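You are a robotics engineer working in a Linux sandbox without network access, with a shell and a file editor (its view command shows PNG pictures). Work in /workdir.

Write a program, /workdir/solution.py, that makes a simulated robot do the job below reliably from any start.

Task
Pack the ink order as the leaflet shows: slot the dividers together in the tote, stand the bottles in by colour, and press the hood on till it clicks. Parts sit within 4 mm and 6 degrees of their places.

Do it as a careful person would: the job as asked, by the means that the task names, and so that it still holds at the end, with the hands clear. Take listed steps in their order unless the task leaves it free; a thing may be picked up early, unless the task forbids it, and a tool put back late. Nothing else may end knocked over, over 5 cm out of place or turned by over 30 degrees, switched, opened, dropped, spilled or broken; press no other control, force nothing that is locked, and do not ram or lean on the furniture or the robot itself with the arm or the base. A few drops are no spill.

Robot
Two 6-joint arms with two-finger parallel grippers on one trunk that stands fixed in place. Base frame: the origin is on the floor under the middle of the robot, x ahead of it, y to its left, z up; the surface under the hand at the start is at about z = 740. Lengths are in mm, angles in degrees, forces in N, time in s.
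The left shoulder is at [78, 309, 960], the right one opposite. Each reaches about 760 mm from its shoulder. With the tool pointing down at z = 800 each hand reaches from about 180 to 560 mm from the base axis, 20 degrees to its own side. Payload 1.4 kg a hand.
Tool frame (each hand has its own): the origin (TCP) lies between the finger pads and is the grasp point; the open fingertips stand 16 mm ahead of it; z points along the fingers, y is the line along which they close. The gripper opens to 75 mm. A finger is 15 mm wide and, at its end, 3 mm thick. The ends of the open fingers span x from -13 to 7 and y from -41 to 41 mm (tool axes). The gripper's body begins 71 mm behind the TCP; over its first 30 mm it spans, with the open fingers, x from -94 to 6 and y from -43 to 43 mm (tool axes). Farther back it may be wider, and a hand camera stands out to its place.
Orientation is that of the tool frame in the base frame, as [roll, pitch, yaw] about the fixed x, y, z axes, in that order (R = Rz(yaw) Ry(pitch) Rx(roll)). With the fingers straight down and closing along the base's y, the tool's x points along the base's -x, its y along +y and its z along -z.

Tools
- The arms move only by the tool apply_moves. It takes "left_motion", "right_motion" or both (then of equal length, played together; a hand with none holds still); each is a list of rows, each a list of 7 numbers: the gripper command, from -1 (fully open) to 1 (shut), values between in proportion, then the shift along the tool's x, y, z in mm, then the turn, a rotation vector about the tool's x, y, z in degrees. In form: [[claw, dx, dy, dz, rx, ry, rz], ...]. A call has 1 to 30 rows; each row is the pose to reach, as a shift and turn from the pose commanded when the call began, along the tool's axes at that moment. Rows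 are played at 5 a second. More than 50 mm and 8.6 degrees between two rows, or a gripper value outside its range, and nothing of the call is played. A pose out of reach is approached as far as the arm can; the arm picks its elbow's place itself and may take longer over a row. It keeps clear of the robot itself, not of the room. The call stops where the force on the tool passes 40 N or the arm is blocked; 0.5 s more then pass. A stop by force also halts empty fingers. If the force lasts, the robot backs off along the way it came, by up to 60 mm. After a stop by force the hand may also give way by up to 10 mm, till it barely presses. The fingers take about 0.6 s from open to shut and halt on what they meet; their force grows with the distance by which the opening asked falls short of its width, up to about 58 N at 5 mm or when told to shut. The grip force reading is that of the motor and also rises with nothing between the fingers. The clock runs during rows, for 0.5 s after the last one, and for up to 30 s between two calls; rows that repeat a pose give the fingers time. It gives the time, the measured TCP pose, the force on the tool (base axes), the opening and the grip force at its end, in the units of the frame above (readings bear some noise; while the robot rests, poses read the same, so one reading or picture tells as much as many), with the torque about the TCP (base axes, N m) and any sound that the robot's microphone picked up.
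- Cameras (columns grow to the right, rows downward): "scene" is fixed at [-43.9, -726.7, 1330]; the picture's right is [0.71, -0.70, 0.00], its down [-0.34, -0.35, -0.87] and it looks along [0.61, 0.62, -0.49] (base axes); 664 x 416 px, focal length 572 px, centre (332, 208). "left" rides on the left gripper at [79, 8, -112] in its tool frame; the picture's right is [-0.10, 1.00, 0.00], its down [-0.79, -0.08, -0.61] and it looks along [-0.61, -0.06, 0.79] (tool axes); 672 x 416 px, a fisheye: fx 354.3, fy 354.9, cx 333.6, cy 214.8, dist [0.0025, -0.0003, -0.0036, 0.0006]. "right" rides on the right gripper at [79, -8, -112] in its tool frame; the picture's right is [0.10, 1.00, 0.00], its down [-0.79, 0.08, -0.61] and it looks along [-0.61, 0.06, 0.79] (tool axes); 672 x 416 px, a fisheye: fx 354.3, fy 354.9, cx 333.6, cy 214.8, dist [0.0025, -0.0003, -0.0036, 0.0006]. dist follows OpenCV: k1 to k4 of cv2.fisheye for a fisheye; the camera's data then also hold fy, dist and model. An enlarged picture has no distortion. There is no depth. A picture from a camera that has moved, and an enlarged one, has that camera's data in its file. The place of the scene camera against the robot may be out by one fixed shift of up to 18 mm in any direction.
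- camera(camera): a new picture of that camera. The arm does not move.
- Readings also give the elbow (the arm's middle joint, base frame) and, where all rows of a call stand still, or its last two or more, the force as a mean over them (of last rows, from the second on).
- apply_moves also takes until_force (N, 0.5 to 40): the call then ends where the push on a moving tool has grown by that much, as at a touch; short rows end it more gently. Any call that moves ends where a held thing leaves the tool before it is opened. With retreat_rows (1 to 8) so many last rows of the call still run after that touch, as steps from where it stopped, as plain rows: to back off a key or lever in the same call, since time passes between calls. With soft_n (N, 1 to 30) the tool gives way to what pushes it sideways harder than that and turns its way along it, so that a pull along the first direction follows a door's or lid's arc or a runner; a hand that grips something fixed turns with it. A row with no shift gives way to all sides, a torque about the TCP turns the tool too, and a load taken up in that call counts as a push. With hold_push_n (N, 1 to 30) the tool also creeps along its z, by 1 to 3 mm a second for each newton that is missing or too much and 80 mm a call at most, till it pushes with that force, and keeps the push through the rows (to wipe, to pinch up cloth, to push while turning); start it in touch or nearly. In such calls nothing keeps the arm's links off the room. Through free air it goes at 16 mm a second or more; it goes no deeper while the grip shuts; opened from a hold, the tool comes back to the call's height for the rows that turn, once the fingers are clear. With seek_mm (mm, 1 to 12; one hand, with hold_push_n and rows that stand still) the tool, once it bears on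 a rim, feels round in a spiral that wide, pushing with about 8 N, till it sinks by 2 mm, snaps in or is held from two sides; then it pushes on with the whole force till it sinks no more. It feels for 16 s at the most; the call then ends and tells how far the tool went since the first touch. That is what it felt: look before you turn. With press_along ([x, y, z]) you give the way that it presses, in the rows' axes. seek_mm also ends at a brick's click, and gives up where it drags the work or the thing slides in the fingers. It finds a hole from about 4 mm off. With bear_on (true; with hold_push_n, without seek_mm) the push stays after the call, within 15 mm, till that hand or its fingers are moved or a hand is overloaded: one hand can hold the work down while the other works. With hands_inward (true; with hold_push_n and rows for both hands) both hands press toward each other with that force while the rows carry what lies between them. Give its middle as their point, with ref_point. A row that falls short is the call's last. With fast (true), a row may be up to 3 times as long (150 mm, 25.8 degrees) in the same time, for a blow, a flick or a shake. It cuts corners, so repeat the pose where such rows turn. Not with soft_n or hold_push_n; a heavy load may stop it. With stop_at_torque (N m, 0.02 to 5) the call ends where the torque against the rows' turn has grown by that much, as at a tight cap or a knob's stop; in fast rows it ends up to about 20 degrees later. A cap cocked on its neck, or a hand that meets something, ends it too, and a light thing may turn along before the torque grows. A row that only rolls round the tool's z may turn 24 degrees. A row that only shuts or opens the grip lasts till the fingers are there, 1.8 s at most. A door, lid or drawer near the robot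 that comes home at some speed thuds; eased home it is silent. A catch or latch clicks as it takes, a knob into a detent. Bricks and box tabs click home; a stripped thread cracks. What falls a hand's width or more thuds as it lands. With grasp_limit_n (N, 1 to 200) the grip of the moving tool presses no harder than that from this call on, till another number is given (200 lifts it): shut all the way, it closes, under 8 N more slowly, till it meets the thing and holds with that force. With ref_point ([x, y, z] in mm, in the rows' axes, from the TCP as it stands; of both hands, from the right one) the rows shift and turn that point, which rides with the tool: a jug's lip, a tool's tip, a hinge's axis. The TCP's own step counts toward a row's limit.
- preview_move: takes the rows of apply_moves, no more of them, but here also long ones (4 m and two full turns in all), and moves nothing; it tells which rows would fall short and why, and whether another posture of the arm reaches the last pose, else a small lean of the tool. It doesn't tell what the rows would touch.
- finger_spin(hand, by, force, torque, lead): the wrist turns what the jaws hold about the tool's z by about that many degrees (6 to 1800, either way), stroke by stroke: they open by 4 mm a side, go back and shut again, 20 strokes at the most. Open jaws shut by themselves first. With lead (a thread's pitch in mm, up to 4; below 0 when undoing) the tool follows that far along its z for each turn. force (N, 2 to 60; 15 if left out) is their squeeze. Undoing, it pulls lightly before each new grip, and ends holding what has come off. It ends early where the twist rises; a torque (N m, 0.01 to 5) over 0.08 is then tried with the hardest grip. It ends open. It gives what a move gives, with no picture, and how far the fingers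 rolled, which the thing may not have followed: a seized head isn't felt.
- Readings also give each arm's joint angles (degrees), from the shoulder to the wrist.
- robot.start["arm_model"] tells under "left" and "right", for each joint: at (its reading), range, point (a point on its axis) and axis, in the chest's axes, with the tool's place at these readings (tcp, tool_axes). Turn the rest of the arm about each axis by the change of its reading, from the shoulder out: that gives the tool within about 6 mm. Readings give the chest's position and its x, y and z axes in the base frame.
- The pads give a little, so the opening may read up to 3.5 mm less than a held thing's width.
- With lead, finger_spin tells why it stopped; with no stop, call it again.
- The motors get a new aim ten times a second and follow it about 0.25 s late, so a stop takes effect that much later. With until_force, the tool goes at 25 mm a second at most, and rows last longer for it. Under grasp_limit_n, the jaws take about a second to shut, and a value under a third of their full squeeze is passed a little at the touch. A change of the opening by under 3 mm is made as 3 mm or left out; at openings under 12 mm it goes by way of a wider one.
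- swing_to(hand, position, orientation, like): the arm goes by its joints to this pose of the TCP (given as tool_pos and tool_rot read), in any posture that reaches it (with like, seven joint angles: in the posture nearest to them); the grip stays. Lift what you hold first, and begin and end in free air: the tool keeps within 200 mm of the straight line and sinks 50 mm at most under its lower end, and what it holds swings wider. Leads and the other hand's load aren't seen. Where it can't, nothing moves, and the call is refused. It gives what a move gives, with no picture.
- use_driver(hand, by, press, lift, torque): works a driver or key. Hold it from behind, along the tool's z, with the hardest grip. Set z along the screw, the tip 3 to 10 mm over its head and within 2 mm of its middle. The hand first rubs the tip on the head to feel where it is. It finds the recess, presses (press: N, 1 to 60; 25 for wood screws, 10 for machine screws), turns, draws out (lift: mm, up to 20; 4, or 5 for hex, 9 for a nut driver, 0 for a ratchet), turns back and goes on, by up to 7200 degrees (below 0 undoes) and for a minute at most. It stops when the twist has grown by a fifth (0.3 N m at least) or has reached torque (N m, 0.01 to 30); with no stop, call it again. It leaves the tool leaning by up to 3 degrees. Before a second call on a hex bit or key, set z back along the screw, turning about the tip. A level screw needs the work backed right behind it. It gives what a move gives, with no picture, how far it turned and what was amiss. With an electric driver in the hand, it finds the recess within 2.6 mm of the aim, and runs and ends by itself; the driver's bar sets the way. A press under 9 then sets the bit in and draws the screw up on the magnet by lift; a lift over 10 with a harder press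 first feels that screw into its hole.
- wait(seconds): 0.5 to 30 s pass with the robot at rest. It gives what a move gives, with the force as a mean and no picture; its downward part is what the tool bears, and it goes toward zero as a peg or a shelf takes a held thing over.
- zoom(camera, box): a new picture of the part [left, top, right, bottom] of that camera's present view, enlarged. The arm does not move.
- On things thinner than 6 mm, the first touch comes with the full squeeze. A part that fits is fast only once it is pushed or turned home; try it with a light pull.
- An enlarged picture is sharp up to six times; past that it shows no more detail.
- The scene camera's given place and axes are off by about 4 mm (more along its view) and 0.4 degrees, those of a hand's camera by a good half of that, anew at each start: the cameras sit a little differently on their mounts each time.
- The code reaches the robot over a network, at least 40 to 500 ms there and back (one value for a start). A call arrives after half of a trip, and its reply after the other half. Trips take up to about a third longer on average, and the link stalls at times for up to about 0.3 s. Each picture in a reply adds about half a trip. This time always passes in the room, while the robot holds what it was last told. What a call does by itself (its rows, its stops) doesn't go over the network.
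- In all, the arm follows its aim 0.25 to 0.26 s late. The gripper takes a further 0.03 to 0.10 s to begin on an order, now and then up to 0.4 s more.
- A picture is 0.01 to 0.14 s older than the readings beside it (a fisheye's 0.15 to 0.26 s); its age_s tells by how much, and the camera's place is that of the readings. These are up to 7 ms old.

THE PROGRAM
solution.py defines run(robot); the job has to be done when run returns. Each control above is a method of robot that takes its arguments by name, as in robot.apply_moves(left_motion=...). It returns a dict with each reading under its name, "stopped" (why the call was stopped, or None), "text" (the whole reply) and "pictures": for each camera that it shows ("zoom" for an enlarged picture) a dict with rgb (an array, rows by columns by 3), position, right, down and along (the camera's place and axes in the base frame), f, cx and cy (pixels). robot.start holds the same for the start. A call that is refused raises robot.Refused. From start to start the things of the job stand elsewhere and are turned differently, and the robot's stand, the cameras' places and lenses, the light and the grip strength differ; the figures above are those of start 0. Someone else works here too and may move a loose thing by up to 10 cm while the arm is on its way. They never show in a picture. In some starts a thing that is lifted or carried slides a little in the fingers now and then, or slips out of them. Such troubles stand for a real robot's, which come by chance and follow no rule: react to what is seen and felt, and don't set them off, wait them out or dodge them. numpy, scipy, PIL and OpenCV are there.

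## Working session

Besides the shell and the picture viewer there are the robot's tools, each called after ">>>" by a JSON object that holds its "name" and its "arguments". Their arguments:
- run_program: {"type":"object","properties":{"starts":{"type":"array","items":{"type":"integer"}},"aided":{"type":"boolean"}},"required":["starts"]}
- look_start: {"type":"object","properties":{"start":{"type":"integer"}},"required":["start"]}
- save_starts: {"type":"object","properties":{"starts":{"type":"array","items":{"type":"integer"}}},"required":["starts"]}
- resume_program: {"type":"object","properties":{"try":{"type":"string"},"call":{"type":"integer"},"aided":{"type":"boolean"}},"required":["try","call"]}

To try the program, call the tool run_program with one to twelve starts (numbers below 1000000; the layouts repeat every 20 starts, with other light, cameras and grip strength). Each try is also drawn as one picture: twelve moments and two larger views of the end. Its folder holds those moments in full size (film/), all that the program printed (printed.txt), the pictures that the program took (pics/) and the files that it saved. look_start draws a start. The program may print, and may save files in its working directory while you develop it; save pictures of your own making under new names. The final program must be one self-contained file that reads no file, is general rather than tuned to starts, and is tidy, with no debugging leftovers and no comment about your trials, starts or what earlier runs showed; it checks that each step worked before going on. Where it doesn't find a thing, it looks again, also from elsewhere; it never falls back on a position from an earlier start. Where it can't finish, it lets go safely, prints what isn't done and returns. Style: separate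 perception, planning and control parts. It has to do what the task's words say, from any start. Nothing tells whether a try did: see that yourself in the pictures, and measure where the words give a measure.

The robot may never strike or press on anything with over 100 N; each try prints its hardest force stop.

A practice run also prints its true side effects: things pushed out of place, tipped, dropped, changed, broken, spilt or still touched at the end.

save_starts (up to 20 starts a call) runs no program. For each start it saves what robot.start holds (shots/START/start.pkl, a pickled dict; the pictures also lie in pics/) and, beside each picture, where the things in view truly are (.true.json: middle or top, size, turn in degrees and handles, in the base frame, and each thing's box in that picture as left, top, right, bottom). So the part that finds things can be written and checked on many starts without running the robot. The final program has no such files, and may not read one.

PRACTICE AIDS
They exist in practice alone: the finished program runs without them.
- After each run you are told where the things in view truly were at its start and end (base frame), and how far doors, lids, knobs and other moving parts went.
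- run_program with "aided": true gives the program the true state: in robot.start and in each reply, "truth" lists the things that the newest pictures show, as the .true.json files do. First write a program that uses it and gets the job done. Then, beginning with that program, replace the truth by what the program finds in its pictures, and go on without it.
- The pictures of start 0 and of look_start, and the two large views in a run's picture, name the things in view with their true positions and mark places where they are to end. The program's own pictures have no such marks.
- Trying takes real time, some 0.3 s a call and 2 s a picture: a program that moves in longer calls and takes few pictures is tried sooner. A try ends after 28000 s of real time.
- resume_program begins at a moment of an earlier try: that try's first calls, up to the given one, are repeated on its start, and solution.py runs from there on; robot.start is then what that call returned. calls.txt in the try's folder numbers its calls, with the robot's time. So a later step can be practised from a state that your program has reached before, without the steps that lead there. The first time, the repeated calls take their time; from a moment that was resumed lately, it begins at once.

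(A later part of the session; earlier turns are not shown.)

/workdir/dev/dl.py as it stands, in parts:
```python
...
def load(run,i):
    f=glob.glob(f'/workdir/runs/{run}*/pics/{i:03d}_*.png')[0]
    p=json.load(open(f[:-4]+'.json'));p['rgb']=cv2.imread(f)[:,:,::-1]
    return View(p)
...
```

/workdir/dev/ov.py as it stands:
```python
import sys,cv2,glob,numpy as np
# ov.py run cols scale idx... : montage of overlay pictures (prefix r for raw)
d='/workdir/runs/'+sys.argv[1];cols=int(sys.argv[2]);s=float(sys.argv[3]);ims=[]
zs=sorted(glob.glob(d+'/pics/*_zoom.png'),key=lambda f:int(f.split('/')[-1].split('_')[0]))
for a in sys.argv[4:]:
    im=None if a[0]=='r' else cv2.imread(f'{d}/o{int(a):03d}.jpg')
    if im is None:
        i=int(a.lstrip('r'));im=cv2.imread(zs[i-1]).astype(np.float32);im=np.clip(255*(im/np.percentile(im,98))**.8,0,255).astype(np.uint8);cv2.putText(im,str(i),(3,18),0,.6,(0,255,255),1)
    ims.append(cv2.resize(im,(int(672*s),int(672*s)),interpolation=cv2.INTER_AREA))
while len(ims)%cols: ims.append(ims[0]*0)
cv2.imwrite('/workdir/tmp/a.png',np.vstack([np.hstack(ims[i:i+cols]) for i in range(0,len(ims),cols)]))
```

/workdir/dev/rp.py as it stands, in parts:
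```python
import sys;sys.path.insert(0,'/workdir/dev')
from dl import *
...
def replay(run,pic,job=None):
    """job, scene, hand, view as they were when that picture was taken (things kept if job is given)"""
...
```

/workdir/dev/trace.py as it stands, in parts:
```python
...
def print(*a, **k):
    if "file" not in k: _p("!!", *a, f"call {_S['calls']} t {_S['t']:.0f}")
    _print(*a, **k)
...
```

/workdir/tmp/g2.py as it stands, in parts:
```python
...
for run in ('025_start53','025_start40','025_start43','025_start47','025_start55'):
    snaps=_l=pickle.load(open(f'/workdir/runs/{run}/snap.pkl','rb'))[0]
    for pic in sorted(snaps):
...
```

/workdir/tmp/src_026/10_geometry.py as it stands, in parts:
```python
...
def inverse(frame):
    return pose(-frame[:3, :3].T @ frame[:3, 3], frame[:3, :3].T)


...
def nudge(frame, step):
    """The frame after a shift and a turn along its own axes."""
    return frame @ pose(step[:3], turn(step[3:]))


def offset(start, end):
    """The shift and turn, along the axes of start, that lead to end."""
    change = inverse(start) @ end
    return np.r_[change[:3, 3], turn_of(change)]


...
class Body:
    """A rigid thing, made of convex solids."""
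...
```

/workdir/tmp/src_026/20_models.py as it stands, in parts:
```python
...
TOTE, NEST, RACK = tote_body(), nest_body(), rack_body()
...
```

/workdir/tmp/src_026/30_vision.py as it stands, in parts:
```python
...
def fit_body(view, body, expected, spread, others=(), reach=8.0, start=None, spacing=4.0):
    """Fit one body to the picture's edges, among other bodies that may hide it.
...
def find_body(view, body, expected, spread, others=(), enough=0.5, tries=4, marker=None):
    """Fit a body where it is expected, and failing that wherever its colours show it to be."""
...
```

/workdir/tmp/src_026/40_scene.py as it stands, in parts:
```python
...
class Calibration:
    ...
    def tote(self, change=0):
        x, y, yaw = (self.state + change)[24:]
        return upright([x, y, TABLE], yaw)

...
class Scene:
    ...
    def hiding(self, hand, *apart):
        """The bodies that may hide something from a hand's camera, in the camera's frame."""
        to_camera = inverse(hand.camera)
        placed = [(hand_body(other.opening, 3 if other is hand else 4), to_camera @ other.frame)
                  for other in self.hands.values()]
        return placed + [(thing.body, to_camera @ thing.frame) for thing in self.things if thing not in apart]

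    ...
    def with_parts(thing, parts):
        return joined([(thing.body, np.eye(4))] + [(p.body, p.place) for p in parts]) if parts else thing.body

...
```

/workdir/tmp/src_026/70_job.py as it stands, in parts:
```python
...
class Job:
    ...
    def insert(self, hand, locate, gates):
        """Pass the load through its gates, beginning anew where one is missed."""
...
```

```bash
cd /workdir; python dev/ov.py 026_start70 3 0.9 42 46 48 && cp tmp/a.png tmp/m0.png && python dev/ov.py 026_start74 3 0.9 164 165 169 && cp tmp/a.png tmp/m1.png && python dev/ov.py 026_start76 1 0.9 97 && cp tmp/a.png tmp/m2.png; grep -vE '^      fit|    play|   step|    look' runs/026_start70/log.txt | awk '/== take_divider short/{c++} c==1' | sed -n 20,90p | cut -c1-200; grep -E "fit|look" runs/026_start70/log.txt | grep -A14 "pic42 " 
```

```text
  gate[0 0 0] land[2.3 -1.4 2.2 1.2 2.7 0.6]
  gate[0 0 0] land[1.3 -0.6 7.2 1.3 2.9 0.5]
  gate[0 0 0] land[1.2 -0.2 2.1 1.3 2.7 0.5]
  gate[0 0 0] land[0.9 0.3 2.1 1.3 2.7 0.5]
  gate[0 0 0] land[0.9 -0.0 2.8 1.0 2.7 0.9]
  gate[0 0 0] land[1.1 0.3 8.7 1.2 2.6 0.5]
  gate[0 0 0] land[3.1 -0.7 2.4 1.2 2.4 0.8]
  gate[0 0 0] land[4.1 -0.6 2.4 1.2 2.1 0.8]
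  gate[0 0 0] land[3.4 -0.8 2.5 1.2 2.3 0.9]
  gate[0 0 0] land[3.6 -0.8 2.4 1.2 2.2 0.8]
  gate[0 0 0] land[5.3 -0.9 2.6 1.3 1.9 1.0]
  enter False
  gate[0 0 0] land[-1.2 2.8 6.5 1.0 1.0 -0.2]
  gate[0 0 0] land[-1.2 0.1 6.7 0.4 1.0 0.0]
  gate[0 0 0] land[0.0 -0.5 3.1 0.3 0.8 0.1]
  gate[0 0 0] land[0.7 -0.5 3.0 0.2 0.7 0.1]
  gate[0 0 0] land[1.0 -1.0 3.2 0.3 0.4 0.1]
  gate[0 0 0] land[1.2 -1.2 3.4 0.8 0.0 0.3]
  gate[0 0 0] land[1.6 -1.4 3.6 1.6 -0.5 0.3]
  gate[0 0 0] land[1.6 -1.7 3.9 1.6 -0.4 0.4]
  gate[0 0 0] land[2.0 -0.5 3.3 0.5 0.6 0.3]
  gate[0 0 0] land[2.4 -0.8 3.4 0.5 0.5 0.3]
  gate[0 0 0] land[2.7 -1.0 3.3 0.7 0.6 0.4]
  gate[0 0 0] land[2.9 -1.2 3.4 1.0 0.4 0.5]
  gate[0 0 0] land[3.3 -1.4 3.4 1.8 0.0 0.5]
  gate[0 0 0] land[4.1 0.5 3.3 0.5 1.0 0.7]
  gate[0 0 0] land[-0.8 2.4 4.1 0.8 1.9 0.4]
  gate[0 0 0] land[0.3 -1.0 5.0 0.0 1.8 0.2]
  gate[0 0 0] land[1.3 -0.6 2.6 0.1 1.6 0.3]
  gate[0 0 0] land[1.9 -0.7 2.6 0.1 1.5 0.4]
  gate[0 0 0] land[2.2 -1.0 2.7 0.3 1.3 0.4]
  gate[0 0 0] land[2.5 -1.1 2.7 0.6 1.3 0.5]
  gate[0 0 0] land[3.0 -1.4 2.8 1.1 1.1 0.5]
  gate[0 0 0] land[3.0 -1.7 3.2 1.2 1.0 0.4]
  gate[0 0 0] land[3.2 -1.8 3.2 1.2 0.9 0.3]
  gate[0 0 0] land[3.6 -1.7 3.2 1.6 0.7 0.3]
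  gate[0 0 0] land[4.1 -1.8 3.4 2.2 0.2 0.3]
  enter False
  gate[0 0 0] land[-2.7 3.4 6.1 1.0 0.9 -0.3]
  gate[0 0 0] land[-2.6 1.4 6.0 0.3 1.0 0.1]
  gate[0 0 0] land[-3.4 1.6 -3.2 0.0 1.2 0.3]
  enter True
  feel True [-0.9 1.2 -8.7 0.2 -2.5 0.4]
  seated False [0.6 7.5 36.1 -1.4 -0.7 0.4]
  seated False [0.7 10.2 36.4 1.6 -1.9 0.4]
  seated False [0.6 6.2 36.1 0.6 -1.1 0.7]
== set_divider done: short divider in tote frame [0.6 -43.8 43.7 0.6 -1.1 0.7] base [538.3 -52.1 783.7]
  seated False [-0.1 6.0 35.9 0.1 0.0 1.1]
  steer False left[-0.2 0.0 -3.7 1.2 0.3 -0.4]
== bear_down 10 call 217 t 352
  push 6 tip[-0.2 -42.9 114.7] F[-1.2 -0.2 7.2] dq[0.0 -0.1 0.8 -0.7 -0.1 -0.0]
  push 10 tip[0.1 -44.2 113.2] F[-1.0 -0.6 12.4] dq[-0.1 0.1 0.1 -0.0 -0.1 -0.1]
  push 0 tip[2.3 -43.6 116.9] F[-1.6 -0.3 0.4] dq[-0.0 -0.5 0.3 -0.6 0.0 -0.0]
  seated False [-0.3 5.9 35.9 0.0 0.0 1.2]
  steer True left[0.4 0.7 1.7 1.2 -1.2 -0.3]
== bear_down 10 call 228 t 378
  push 6 tip[-1.2 -43.0 115.7] F[-0.5 -1.0 7.3] dq[0.1 0.0 0.5 -0.4 -0.2 0.2]
  push 10 tip[-1.5 -43.2 114.1] F[0.5 0.6 11.6] dq[0.1 0.2 -0.1 0.3 -0.1 0.2]
  push 0 tip[1.4 -42.8 117.8] F[-0.3 -0.1 1.6] dq[-0.1 -0.3 -0.1 -0.4 0.0 -0.0]
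  seated False [-0.4 6.0 35.9 0.0 -0.0 1.2]
  steer True left[-1.3 0.1 -1.7 0.6 -1.8 -0.2]
== bear_down 10 call 245 t 411
  push 6 tip[-1.3 -43.9 115.2] F[-0.4 -1.6 7.9] dq[0.0 0.1 0.5 -0.3 -0.1 -0.0]
  push 10 tip[-1.5 -44.0 114.0] F[-0.2 0.0 11.6] dq[0.0 0.2 -0.3 0.5 -0.1 -0.0]
  push 0 tip[1.3 -43.5 117.8] F[-1.2 0.0 2.2] dq[-0.0 -0.3 -0.1 -0.4 0.1 0.0]
  seated False [-0.4 6.0 35.9 -0.0 0.0 1.2]
  steer False left[0.4 0.0 -3.4 0.3 -1.5 0.0]
== bear_down 10 call 258 t 438
  push 6 tip[0.5 -43.8 115.2] F[0.0 0.2 7.1] dq[-0.0 0.3 0.1 -0.3 -0.0 0.2]
  push 10 tip[0.4 -44.0 113.6] F[0.2 0.0 11.3] dq[-0.1 0.3 -0.3 0.2 -0.1 0.1]
  push 0 tip[3.0 -43.9 117.5] F[-1.8 -1.4 0.8] dq[-0.1 -0.3 -0.1 -0.2 0.1 0.0]
    look right pic42 f847
      fit tote s0.48 n707 d[3.2 0.6 -3.1 -1.1 -0.8 -0.8] 0.1s
      fit div s0.78 n154 d[-0.3 -12.3 -0.8 1.4 0.0 -0.1] 0.0s
    look right pic43 f890
      fit tote s0.48 n706 d[0.2 -0.2 0.0 -0.1 -0.1 -0.1] 0.1s
      fit div s0.76 n155 d[-2.3 -2.3 0.8 0.4 -0.1 -0.1] 0.0s
    look right pic44 f894
      fit tote s0.48 n699 d[0.1 0.3 -0.1 0.0 -0.1 -0.0] 0.1s
      fit div s0.74 n154 d[0.5 0.3 0.1 -0.2 0.0 0.1] 0.0s
    look right pic45 f894
      fit tote s0.49 n696 d[0.2 0.0 -0.1 -0.0 -0.1 -0.0] 0.1s
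      fit div s0.75 n153 d[1.0 1.1 -0.5 0.1 0.2 0.3] 0.0s
    look right pic46 f901
      fit tote s0.47 n697 d[0.1 0.5 -0.3 0.0 -0.1 -0.0] 0.1s
      fit div s0.74 n155 d[0.2 0.5 -0.1 -0.1 -0.2 -0.2] 0.0s
```

View /workdir/tmp/m0.png

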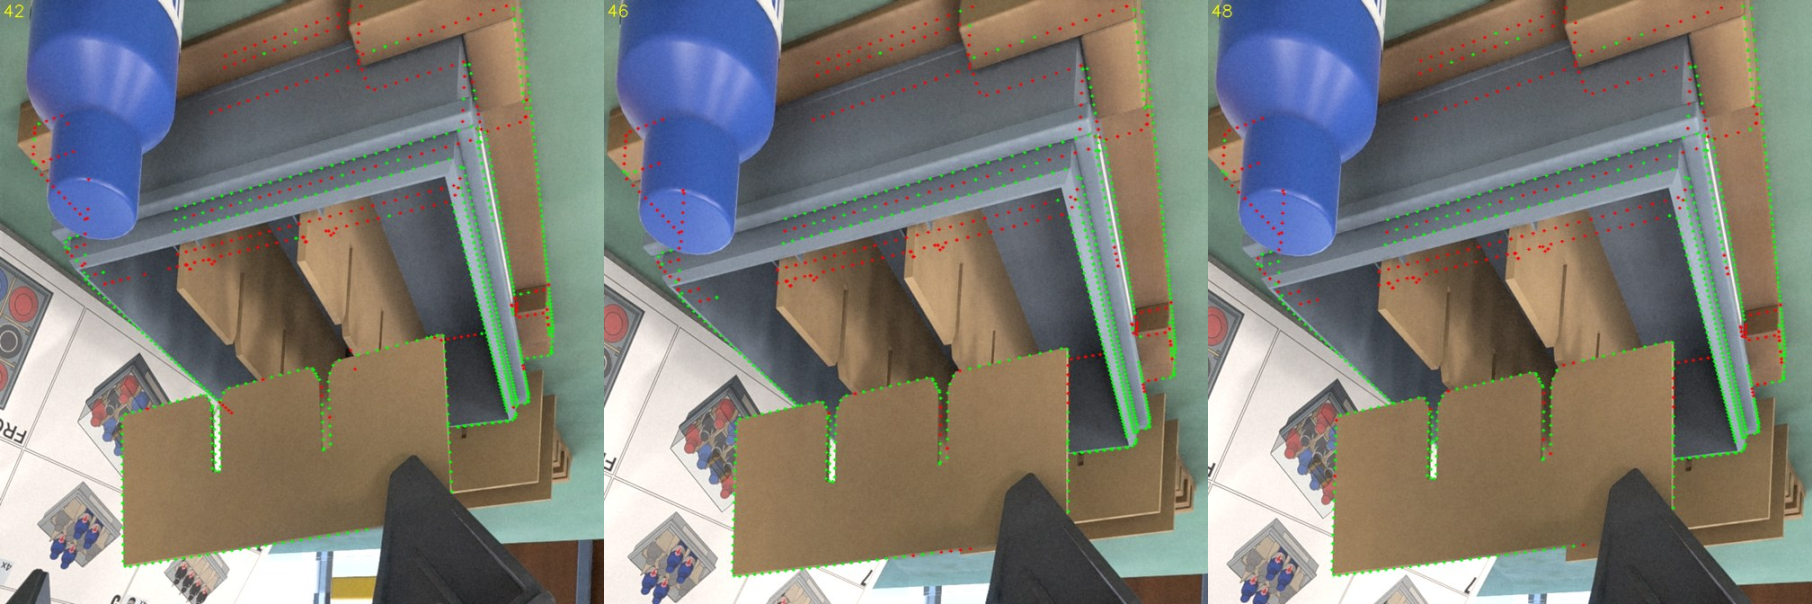

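View /workdir/tmp/m1.png

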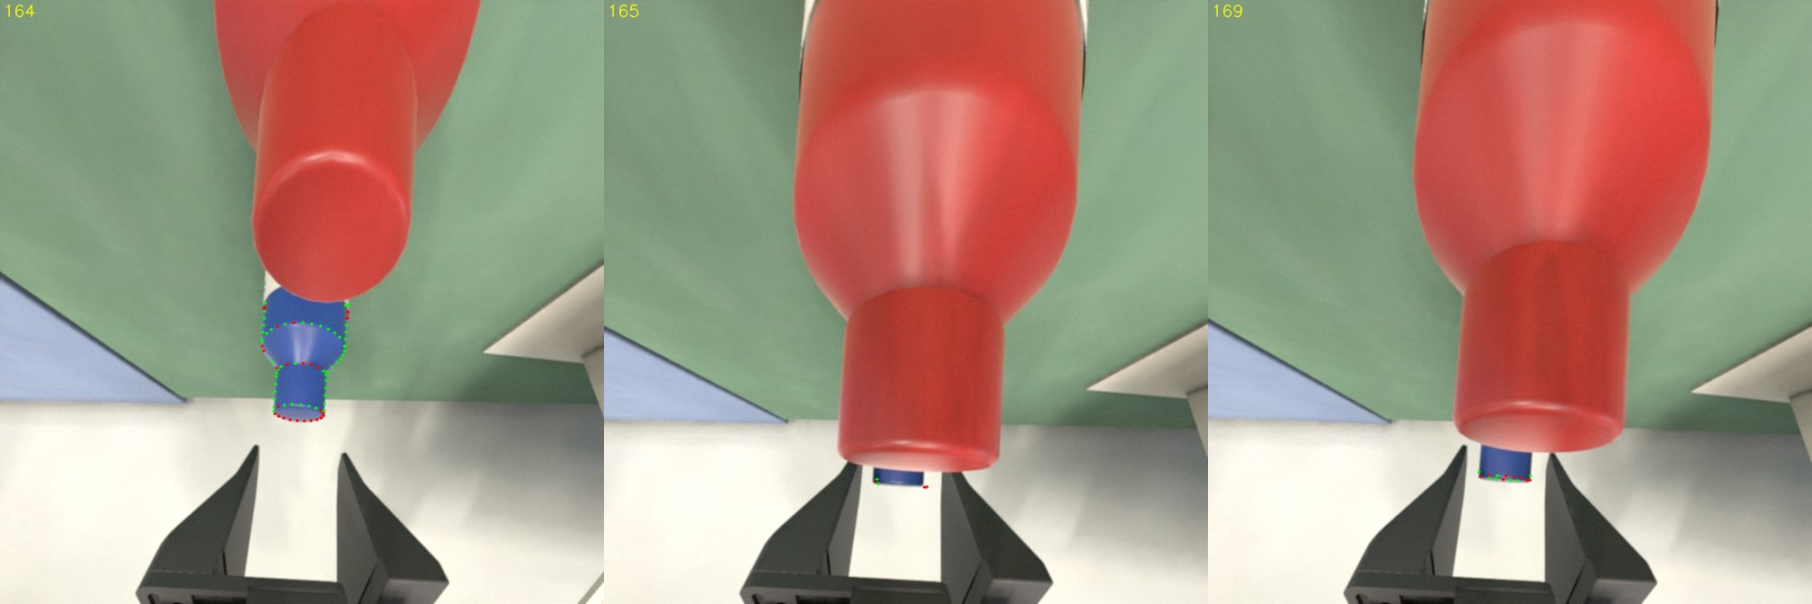

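View /workdir/tmp/m2.png

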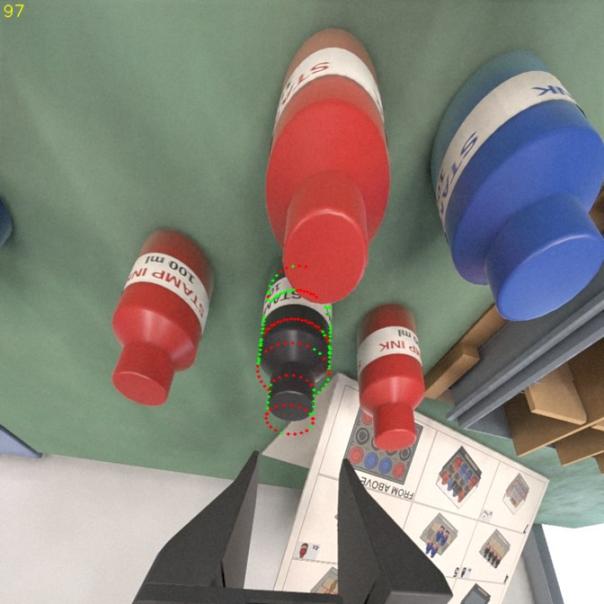

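```bash
cd /workdir; ls runs/026_start72/film | head -30; cat > tmp/g5.py <<'E'
# how often is the accepted tote fit not the best one?
import sys;sys.path.insert(0,'/workdir/dev')
from rp import *
import re
out=[]
for s in sys.argv[1:]:
    run=f'026_start{s}';log=open(f'/workdir/runs/{run}/log.txt').read().split('\n');snaps=pickle.load(open(f'/workdir/runs/{run}/snap.pkl','rb'))[0]
    for i,l in enumerate(log):
        m=re.match(r'    look (\w+) pic(\d+) f(\d+)',l)
        if not m or 'fit tote' not in log[i+1]: continue
        pic=int(m[2]);side,sn=snaps[pic];moved=np.abs(sn['hands'][side]['joints']-sn['last'][side]).max()
        if moved<8: continue
        job,sc,h,v=replay(run,pic);exp=inverse(h.camera)@sc.tote.frame
        spread=sc.spread(h,sc.tote.frame,[2,2,2,.6,.6,.6],True)
        parts=sc.dividers if all(d.holder is sc.tote for d in sc.dividers) else []
        oth,body=sc.hiding(h,sc.tote,*parts),sc.with_parts(sc.tote,parts);B=Body(body.solids+NEST.solids)
        f0=find_body(v,B,exp,spread,oth,.45)
        fs=[fit_body(v,B,exp,spread*4,oth,start=nudge(f0.frame,np.r_[d,0,0,0])) for d in np.r_[np.eye(3),-np.eye(3)]*10]
        b=max(fs,key=lambda f:f.worth);d=offset(f0.frame,b.frame)
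        print(s,pic,side,m[3],'mv%.0f'%moved,'sd',np.sqrt(np.diag(spread))[:3].round(1),'err',offset(exp,b.frame)[:3].round(1),f's{f0.support:.2f} n{f0.points} best{b.support:.2f}','DIFF' if np.abs(d[:3]).max()>1.5 and b.support>f0.support else '',d[:3].round(1),flush=True)
E
export OMP_NUM_THREADS=1; (python tmp/g5.py 70 72 64 65 66 > tmp/l0.txt 2>&1 & python tmp/g5.py 75 76 77 67 68 > tmp/l1.txt 2>&1; wait); cat tmp/l0.txt tmp/l1.txt | wc -l; grep -h DIFF tmp/l0.txt tmp/l1.txt; cat tmp/l0.txt tmp/l1.txt | grep -o 'best[0-9.]*' | sort | uniq -c | tr '\n' ' '
```

```text
00_0s.png
01_47s.png
02_84s.png
03_130s.png
04_185s.png
05_265s.png
06_379s.png
07_530s.png
08_729s.png
09_853s.png
10_996s.png
11_1108s.png
507
70 2 right 301 mv26 sd [10.6  6.9  4.8] err [-0.4 -8.5 -0.2] s0.51 n930 best0.67 DIFF [ 0.2 -7.2 -0.2]
70 4 right 301 mv70 sd [10.7  8.3 13.1] err [-7.5  6.5  4. ] s0.51 n1246 best0.68 DIFF [ 0.9  7.1 -0.9]
70 42 right 847 mv44 sd [8.  7.9 7.1] err [ 2.7 -8.4 -1.7] s0.48 n707 best0.64 DIFF [-0.4 -9.   1.3]
70 107 right 301 mv54 sd [7.9 8.2 8.1] err [-5.1  0.9 -7.7] s0.57 n846 best0.65 DIFF [0.4 0.1 6.7]
70 113 right 301 mv55 sd [7.6 8.2 7.7] err [ -3.9   0.9 -12.2] s0.46 n818 best0.56 DIFF [-2.4 -0.5 -5.3]
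70 117 right 301 mv55 sd [7.5 8.1 7.7] err [ -4.1   1.2 -11.7] s0.46 n827 best0.56 DIFF [-3.2 -0.4 -6.2]
70 122 right 301 mv55 sd [7.5 8.1 7.7] err [ -3.7   1.2 -10.5] s0.50 n839 best0.58 DIFF [-1.6 -0.2 -6.1]
72 202 right 301 mv43 sd [10.4 10.   6.2] err [ 5.6  0.  -7.6] s0.48 n988 best0.48 DIFF [ 2.3  2.6 -8.3]
64 2 right 301 mv26 sd [10.7  7.5  4.8] err [ 1.4 -7.  -6. ] s0.49 n1108 best0.68 DIFF [ 1.5 -8.9 -2.5]
64 3 right 301 mv22 sd [4.9 3.9 4.7] err [  4.8   1.1 -16. ] s0.52 n606 best0.53 DIFF [  2.4   5.7 -15. ]
64 73 right 301 mv53 sd [9.2 7.6 6.3] err [-5.7 -4.7 -4.6] s0.49 n1279 best0.69 DIFF [-4.  -6.   2.3]
65 2 right 301 mv27 sd [10.6  6.9  4.7] err [ -0.7 -11.    0.2] s0.46 n924 best0.63 DIFF [  0.3 -10.   -0.2]
65 4 right 301 mv73 sd [11.   8.2 13.4] err [-3.4  4.9  4.3] s0.52 n1199 best0.65 DIFF [ 2.1  4.6 -1.5]
65 43 right 862 mv44 sd [8.1 7.9 7. ] err [ 1.4 -6.1 -1.9] s0.47 n735 best0.61 DIFF [-0.1 -4.9  0.7]
65 200 right 301 mv29 sd [5.4 5.6 4.2] err [-4.3 -3.1 -8.5] s0.46 n767 best0.66 DIFF [-5.9 -6.1  2.4]
66 5 left 301 mv55 sd [17.2 17.3 11.6] err [ 7.2 -1.4  1. ] s0.50 n1080 best0.64 DIFF [-0.   2.6  6.1]
75 2 right 301 mv27 sd [9.9 7.  4.8] err [ 2.7 -7.  -0.8] s0.48 n989 best0.60 DIFF [-0.5 -4.6  0.8]
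75 137 right 301 mv22 sd [14.  12.1 13.7] err [-0.  11.2  1.3] s0.21 n315 best0.26 DIFF [ 3.   9.3 -2.4]
75 142 right 301 mv98 sd [20.5 15.3 20.1] err [-3.6  7.9  1.4] s0.31 n607 best0.34 DIFF [-1.4  0.2 -2.1]
75 202 right 301 mv47 sd [10.  11.7  6.9] err [ 4.4 13.6 -6.3] s0.26 n697 best0.39 DIFF [ 0.3 12.4 -1. ]
75 207 right 301 mv23 sd [ 9.8 11.9  8.1] err [ 1.4 10.5 -6.3] s0.32 n567 best0.43 DIFF [ 0.8  5.8 -3.7]
76 2 right 301 mv27 sd [10.7  6.9  4.8] err [ 4.4 -8.9 -0.1] s0.53 n972 best0.66 DIFF [-0.4 -5.4  0.8]
76 99 right 301 mv31 sd [5.6 6.  4.2] err [-1.  -8.1 -6.1] s0.45 n1019 best0.71 DIFF [ -0.5 -10.    1.1]
77 224 right 301 mv53 sd [10.7  9.7  8.5] err [ -5.3 -10.1  -0.6] s0.49 n662 best0.52 DIFF [-1.   1.6  3.6]
77 240 right 301 mv61 sd [12.6 14.4  8.7] err [ 5.8  7.9 -7.6] s0.38 n517 best0.50 DIFF [ -0.  -12.9  -0.3]
67 5 left 301 mv53 sd [16.7 16.5  9.8] err [-3.9 -3.7 -7.1] s0.49 n1115 best0.50 DIFF [-1.9 -0.   0.7]
67 180 right 301 mv22 sd [3.5 3.4 3.4] err [-3.9 -1.3 -0.4] s0.40 n222 best0.41 DIFF [-1.5 -0.6  0.2]
67 227 right 301 mv88 sd [12.3  7.4  7.9] err [-1.7 -2.5 -9.9] s0.46 n854 best0.49 DIFF [ 1.5  0.8 -5.4]
68 2 right 301 mv27 sd [10.4  7.5  4.9] err [ 3.2 -6.8 -3. ] s0.46 n966 best0.61 DIFF [ 1.6 -9.5 -3. ]
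68 149 right 301 mv111 sd [15.3 11.9 15.1] err [3.5 6.  7.3] s0.35 n594 best0.37 DIFF [-3.1 -1.1  4.6]
68 207 right 301 mv47 sd [10.2 11.6  8.4] err [1.9 7.2 3.7] s0.18 n207 best0.40 DIFF [1.  5.2 6. ]
      2 best0.00       1 best0.18       1 best0.24       3 best0.26       1 best0.27       1 best0.28       5 best0.29       3 best0.30       7 best0.31       9 best0.32       4 best0.33       9 best0.34       6 best0.35      15 best0.36      11 best0.37      10 best0.38      10 best0.39      17 best0.40      22 best0.41      16 best0.42      22 best0.43      17 best0.44      19 best0.45      16 best0.46      24 best0.47      19 best0.48      14 best0.49      13 best0.50      13 best0.51       7 best0.52      21 best0.53       8 best0.54       7 best0.55      15 best0.56      15 best0.57      15 best0.58      17 best0.59      13 best0.60      14 best0.61       3 best0.62      10 best0.63       5 best0.64       9 best0.65       8 best0.66       3 best0.67       8 best0.68       7 best0.69       3 best0.70       4 best0.71       1 best0.72       3 best0.74       1 best0.75 
```

```bash
cd /workdir; awk '/== set_bottle red/{c++} c>=1' runs/026_start72/log.txt | grep -E "gate|enter|== set_b|packed|plan|fit" | cut -c1-170 | head -150
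```

```text
== set_bottle red bottle call 398 t 759
      fit tote s0.51 n274 d[2.3 0.6 3.7 0.5 -0.3 0.2] 0.3s
      fit bottle s0.61 n127 d[2.7 -0.4 -0.9 -0.3 -0.8 -0.1] 0.0s
  gate[0 0 0] land[-7.2 -4.3 36.5 -2.9 2.7 -0.1]
      fit tote s0.55 n285 d[-0.8 -0.9 0.8 -0.4 0.5 -0.2] 0.1s
      fit bottle s0.61 n117 d[-0.1 -0.1 0.1 -0.1 -0.1 -0.0] 0.0s
  gate[0 0 0] land[-1.3 -1.1 3.1 -0.6 1.3 -4.5]
      fit tote s0.55 n281 d[-0.7 -0.6 0.5 -0.3 0.4 -0.1] 0.1s
      fit bottle s0.60 n119 d[-0.2 0.0 0.1 0.1 0.0 0.0] 0.0s
  gate[0 0 0] land[-0.3 -1.4 4.3 0.0 0.9 -5.9]
      fit tote s0.55 n289 d[-0.4 -0.0 0.2 -0.2 0.2 -0.1] 0.1s
      fit bottle s0.58 n120 d[-0.0 -0.0 0.0 -0.0 0.0 0.0] 0.0s
  gate[0 0 0] land[-0.2 -0.4 4.3 0.4 0.9 -6.2]
      fit tote s0.51 n261 d[-0.5 -1.3 -0.4 -0.4 0.3 -0.2] 0.1s
      fit bottle s0.61 n115 d[-0.1 -0.0 0.0 -0.0 0.1 0.0] 0.0s
  gate[0 0 0] land[0.8 -0.1 -4.8 0.6 0.8 -6.3]
  enter True
      fit tote s0.51 n278 d[-2.2 1.7 -0.1 -0.2 0.0 -0.0] 0.1s
      fit bottle s0.67 n11 d[-0.2 0.4 -0.3 0.0 -0.1 0.0] 0.3s
  gate[0 0 0] land[-0.6 -5.0 10.2 -0.6 0.7 -0.1]
      fit tote s0.54 n278 d[0.3 -0.8 -0.0 -0.0 -0.1 -0.2] 0.1s
      fit bottle s0.47 n14 d[-0.5 0.4 -0.3 -0.1 -0.2 0.1] 0.3s
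  gate[0 0 0] land[2.3 -0.3 7.7 0.2 0.4 0.1]
      fit tote s0.51 n266 d[0.4 -0.9 0.5 0.0 0.1 -0.2] 0.1s
      fit bottle s0.53 n14 d[-0.6 0.5 -0.2 -0.1 -0.0 0.1] 0.3s
  gate[0 0 0] land[-0.1 0.8 6.5 -0.1 0.9 1.7]
      fit tote s0.47 n280 d[1.0 0.1 -0.9 0.3 -0.5 0.1] 0.1s
      fit bottle s0.53 n14 d[-0.8 0.6 -0.2 -0.1 -0.0 0.1] 0.2s
  gate[0 0 0] land[0.3 1.6 0.8 -0.2 1.1 1.4]
  enter True
== set_bottle done: red bottle in tote frame [50.0 75.0 7.6 0.0 0.0 -6.7] base [579.7 14.2 747.6]
 plan red bottle right g0 lean35 cost31 from[587 -441] to[581 -136 748] tilt0
      fit bottle s0.71 n138 d[-2.8 -1.0 -0.4 -0.6 -0.5 0.2] 0.0s
      fit bottle s0.73 n143 d[0.5 -1.0 -1.0 -0.6 -0.5 0.2] 0.0s
      fit bottle s0.67 n141 d[1.0 0.5 0.7 -0.6 -0.8 0.3] 0.0s
      fit bottle s0.66 n144 d[1.5 -1.6 0.1 -0.6 -0.8 0.1] 0.0s
      fit bottle s0.67 n147 d[1.1 -1.5 0.0 -0.6 -0.6 0.1] 0.0s
== set_bottle red bottle call 431 t 818
      fit tote s0.52 n812 d[-4.0 4.9 -2.1 0.3 -0.3 0.5] 0.7s
      fit bottle s0.62 n123 d[1.2 -0.3 -0.2 -0.7 -1.1 0.0] 0.0s
  gate[0 0 0] land[-11.6 -1.2 42.4 1.3 3.7 -0.9]
      fit tote s0.57 n848 d[-0.0 -0.4 0.2 -0.2 -0.2 -0.1] 0.2s
      fit bottle s0.65 n122 d[-0.0 -0.0 -0.0 0.1 0.0 -0.0] 0.0s
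  gate[0 0 0] land[-0.8 0.0 6.7 1.0 1.7 4.5]
      fit tote s0.58 n804 d[-0.2 -0.2 -0.1 -0.0 -0.0 -0.1] 0.2s
      fit bottle s0.63 n117 d[0.1 -0.0 -0.2 -0.1 0.2 0.0] 0.0s
  gate[0 0 0] land[-0.1 -0.8 -6.3 0.8 1.9 4.6]
  enter True
      fit tote s0.61 n588 d[0.7 -0.6 -0.3 -0.4 -0.1 -0.0] 0.2s
      fit bottle s0.47 n59 d[0.2 -0.2 -0.2 -0.1 0.2 0.0] 0.3s
  gate[0 0 0] land[-2.9 1.8 8.1 0.5 1.1 0.1]
      fit tote s0.61 n614 d[0.1 -0.1 0.4 -0.2 -0.2 0.0] 0.2s
      fit bottle s0.52 n60 d[-0.7 -0.1 0.1 -0.2 0.4 -0.1] 0.0s
  gate[0 0 0] land[-1.0 -1.1 9.1 -1.2 0.9 4.4]
      fit tote s0.61 n591 d[-0.2 -0.4 -0.2 -0.1 -0.1 -0.0] 0.1s
      fit bottle s0.50 n62 d[-0.3 0.2 -0.1 0.2 0.3 -0.0] 0.2s
  gate[0 0 0] land[0.1 -0.3 5.4 -0.8 1.2 4.8]
      fit tote s0.62 n583 d[0.1 -0.2 0.0 -0.2 -0.1 -0.0] 0.2s
      fit bottle s0.47 n52 d[0.1 -0.1 0.1 -0.1 -0.1 -0.0] 0.4s
  gate[0 0 0] land[1.0 -0.7 0.3 -0.9 1.0 4.9]
  enter True
== set_bottle done: red bottle in tote frame [50.0 -75.0 7.6 0.0 0.0 44.2] base [580.7 -135.9 747.6]
 plan red bottle right g0 lean20 cost24 from[516 -312] to[481 -137 748] tilt0
      fit bottle s0.73 n140 d[1.0 -5.1 -0.2 -0.4 -0.4 -0.2] 0.0s
      fit bottle s0.71 n144 d[0.2 -0.7 -0.1 -0.5 -0.6 0.1] 0.0s
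      fit bottle s0.73 n143 d[0.9 -0.1 0.0 -0.4 -0.6 0.1] 0.0s
      fit bottle s0.72 n143 d[1.3 0.0 -0.1 -0.4 -0.6 0.1] 0.0s
== set_bottle red bottle call 457 t 866
      fit tote s0.48 n988 d[3.3 -2.4 0.8 -1.5 -0.4 -0.4] 0.2s
      fit bottle s0.69 n117 d[0.8 -0.8 0.3 -0.4 -0.9 -0.1] 0.0s
  gate[0 0 0] land[-7.1 -11.4 40.3 -3.4 3.5 0.4]
      fit tote s0.43 n748 d[1.1 -1.2 -0.3 0.1 -0.7 -0.0] 0.6s
      fit bottle s0.67 n116 d[-0.1 -0.0 0.1 -0.0 0.1 0.0] 0.0s
  gate[0 0 0] land[0.5 0.3 3.5 -0.7 1.7 -11.3]
      fit tote s0.45 n742 d[0.5 -0.1 -0.5 0.2 -0.6 0.0] 0.6s
      fit bottle s0.66 n114 d[0.0 0.0 0.1 0.0 -0.1 0.0] 0.0s
  gate[0 0 0] land[1.1 1.3 -2.1 -0.5 1.4 -11.3]
  enter True
      fit tote s0.52 n666 d[-1.2 0.2 -0.3 0.5 0.1 0.3] 0.2s
      fit bottle s0.38 n70 d[-2.6 0.1 -0.2 -0.2 -0.8 0.2] 0.4s
  gate[0 0 0] land[6.3 -2.7 6.4 -1.4 -2.7 -0.6]
      fit tote s0.49 n663 d[1.4 -2.0 1.0 0.1 -0.2 -0.1] 0.1s
      fit bottle s0.37 n73 d[-0.3 -0.2 0.3 -0.2 0.1 0.0] 0.3s
  gate[0 0 0] land[5.9 -1.5 4.5 -0.5 -1.2 -1.1]
      fit tote s0.48 n665 d[0.1 -0.1 -2.1 -0.1 0.0 0.1] 0.2s
      fit bottle s0.35 n69 d[-0.5 -0.2 0.1 -0.2 0.4 0.0] 0.4s
  gate[0 0 0] land[5.0 0.3 3.4 -0.1 -0.4 -0.3]
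      fit tote s0.48 n689 d[0.7 2.6 -0.9 0.6 -0.4 0.5] 0.1s
      fit bottle s0.37 n74 d[-0.0 0.0 -0.3 0.0 0.0 0.0] 0.3s
  gate[0 0 0] land[4.9 -0.1 4.2 0.1 -0.1 1.4]
      fit tote s0.51 n685 d[0.8 0.4 -1.3 0.5 -0.4 0.5] 0.2s
      fit bottle s0.40 n72 d[0.0 0.1 0.1 0.2 0.2 0.0] 0.3s
  gate[0 0 0] land[4.9 -0.2 4.6 0.1 0.0 2.3]
      fit tote s0.50 n697 d[0.7 0.6 -0.9 0.4 -0.5 0.4] 0.2s
      fit bottle s0.36 n68 d[-0.3 -0.4 0.0 -0.6 0.1 -0.0] 0.3s
  gate[0 0 0] land[4.7 0.4 4.2 -0.9 -0.6 3.9]
      fit tote s0.51 n685 d[1.5 0.5 -1.1 0.5 -0.4 0.2] 0.2s
      fit bottle s0.38 n70 d[-0.3 -0.3 0.1 -0.3 0.2 -0.0] 0.4s
  gate[0 0 0] land[4.4 -0.1 4.3 -1.3 -0.4 5.3]
      fit tote s0.52 n683 d[1.2 -0.5 -1.4 0.5 -0.5 0.3] 0.2s
      fit bottle s0.36 n72 d[0.4 0.0 -0.3 0.1 -0.1 -0.0] 0.4s
  gate[0 0 0] land[5.0 -0.5 4.1 -1.6 -1.0 5.0]
      fit tote s0.51 n684 d[1.0 -0.0 -1.4 -0.1 -0.5 0.2] 0.2s
      fit bottle s0.36 n66 d[-0.4 0.1 0.0 0.0 0.3 0.0] 0.3s
  gate[0 0 0] land[4.8 -0.2 3.0 -1.6 -0.8 5.0]
      fit tote s0.50 n680 d[1.3 -1.1 -0.1 -0.3 -0.5 -0.1] 0.2s
      fit bottle s0.38 n67 d[-0.7 -0.1 0.3 -0.1 0.4 0.0] 0.4s
  gate[0 0 0] land[4.4 0.2 1.4 -1.6 -0.5 5.0]
  enter True
== set_bottle done: red bottle in tote frame [-50.0 -75.0 7.6 0.0 0.0 -41.7] base [481.0 -136.4 747.6]
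 plan red bottle right g0 lean35 cost32 from[644 -220] to[480 14 748] tilt0
      fit bottle s0.71 n159 d[2.7 -10.7 2.2 -0.5 -1.3 -0.3] 0.1s
      fit bottle s0.71 n144 d[2.0 -0.9 -0.7 -0.5 -1.1 0.4] 0.0s
      fit bottle s0.67 n143 d[2.0 -0.3 0.5 -0.4 -1.2 0.3] 0.0s
      fit bottle s0.67 n144 d[1.8 -0.2 0.3 -0.4 -1.4 0.4] 0.0s
== set_bottle red bottle call 495 t 931
      fit tote s0.55 n833 d[4.1 1.4 0.3 -0.8 -0.4 -0.4] 0.7s
      fit bottle s0.60 n121 d[1.9 -0.7 0.2 -0.4 -1.6 -0.1] 0.0s
  gate[0 0 0] land[-12.2 -11.8 41.1 -2.8 2.5 0.2]
      fit tote s0.56 n786 d[1.2 -2.6 -0.2 -0.2 -0.2 -0.5] 0.2s
      fit bottle s0.63 n115 d[0.3 0.1 0.1 0.1 -0.4 -0.0] 0.0s
  gate[0 0 0] land[-1.7 -0.3 5.3 -0.6 0.4 -0.1]
      fit tote s0.56 n797 d[0.8 -0.2 0.0 0.1 -0.3 0.0] 0.2s
      fit bottle s0.64 n118 d[-0.5 0.0 0.8 0.1 -0.2 0.0] 0.0s
  gate[0 0 0] land[-1.4 -0.4 6.1 -0.3 -0.0 -1.6]
      fit tote s0.57 n828 d[0.8 0.2 -0.4 0.3 -0.4 0.1] 0.2s
      fit bottle s0.65 n119 d[-0.3 0.0 0.5 0.1 -0.3 0.0] 0.0s
  gate[0 0 0] land[-1.7 -0.8 5.5 -0.1 -0.4 -2.7]
      fit tote s0.57 n834 d[0.8 0.3 -0.6 0.3 -0.3 0.1] 0.2s
      fit bottle s0.66 n118 d[-0.1 -0.0 0.2 -0.1 -0.1 0.0] 0.0s
  gate[0 0 0] land[-0.9 0.1 5.7 0.2 -0.7 -4.1]
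      fit tote s0.57 n811 d[0.7 -0.6 -0.1 0.4 -0.4 0.1] 0.2s
      fit bottle s0.66 n119 d[0.0 -0.0 -0.1 -0.0 0.1 -0.0] 0.0s
  gate[0 0 0] land[-1.0 0.1 -6.8 0.2 -0.7 -4.1]
  enter True
      fit tote s0.61 n656 d[0.8 -1.3 -0.4 0.1 -0.2 -0.3] 0.2s
      fit bottle s0.60 n76 d[-0.3 0.2 -0.8 0.1 0.9 0.0] 0.0s
  gate[0 0 0] land[-3.7 -2.8 6.3 -0.8 1.6 -0.1]
      fit tote s0.60 n727 d[1.2 1.5 -0.4 0.6 -0.1 0.3] 0.2s
      fit bottle s0.63 n74 d[-0.3 -0.1 -0.4 -0.0 0.6 0.0] 0.0s
  gate[0 0 0] land[-1.2 -0.4 5.9 0.3 1.5 -3.8]
      fit tote s0.61 n748 d[0.7 0.4 -1.3 0.5 -0.1 0.2] 0.2s
      fit bottle s0.64 n77 d[-0.4 -0.1 -0.2 -0.1 0.5 0.0] 0.0s
  gate[0 0 0] land[-0.9 0.5 5.7 0.5 1.8 -4.7]
      fit tote s0.62 n766 d[0.0 2.6 -0.8 0.4 -0.1 0.4] 0.2s
      fit bottle s0.65 n76 d[-0.1 0.0 -0.1 0.0 0.2 0.0] 0.0s
  gate[0 0 0] land[0.1 -0.4 6.5 -0.6 0.8 -5.3]
      fit tote s0.62 n789 d[0.7 -0.5 -1.2 0.2 -0.0 0.0] 0.2s
      fit bottle s0.62 n71 d[-0.2 -0.0 -0.1 -0.1 0.3 0.0] 0.0s
  gate[0 0 0] land[-0.9 -0.4 1.5 -0.6 1.1 -5.3]
```

```bash
cd /workdir; python dev/ov.py 026_start75 3 0.9 137 142 202 207 && cp tmp/a.png tmp/m0.png && python dev/ov.py 026_start72 3 0.9 202 204 206 208 212 215 && cp tmp/a.png tmp/m1.png; grep -A3 -E "pic(137|142|202|207) " runs/026_start75/log.txt | cut -c1-150
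```

```text
    look right pic137 f301
      fit tote s0.21 n315 d[-2.9 1.8 3.6 0.8 1.0 0.9] 1.0s
      fit bottle s0.36 n25 d[1.5 -0.6 -1.7 -0.4 2.2 0.0] 0.3s
  gate[0 0 0] land[-0.5 1.1 6.2 -0.1 3.0 0.2]
--
    look right pic142 f301
      fit tote s0.31 n607 d[-2.2 7.7 3.5 1.0 1.3 0.1] 1.4s
      fit bottle s0.54 n129 d[-2.1 0.7 2.2 0.9 -1.3 -0.0] 0.0s
  gate[0 0 0] land[-13.1 -3.8 41.0 0.3 3.5 -0.3]
--
    look right pic202 f301
      fit tote s0.26 n697 d[4.3 1.2 -5.2 0.0 -0.5 0.9] 1.9s
      fit bottle s0.57 n122 d[0.8 -0.7 -0.2 0.4 -0.7 -0.1] 0.0s
  gate[0 0 0] land[-12.0 -1.5 40.2 0.4 4.5 0.2]
--
    look right pic207 f301
      fit tote s0.32 n567 d[0.6 4.7 -2.7 0.6 -0.8 1.0] 1.5s
      fit bottle s0.25 n114 d[-3.6 -0.5 -0.3 0.5 0.2 -0.0] 0.4s
  gate[0 0 0] land[11.7 0.5 30.3 0.1 -0.6 -1.2]
```

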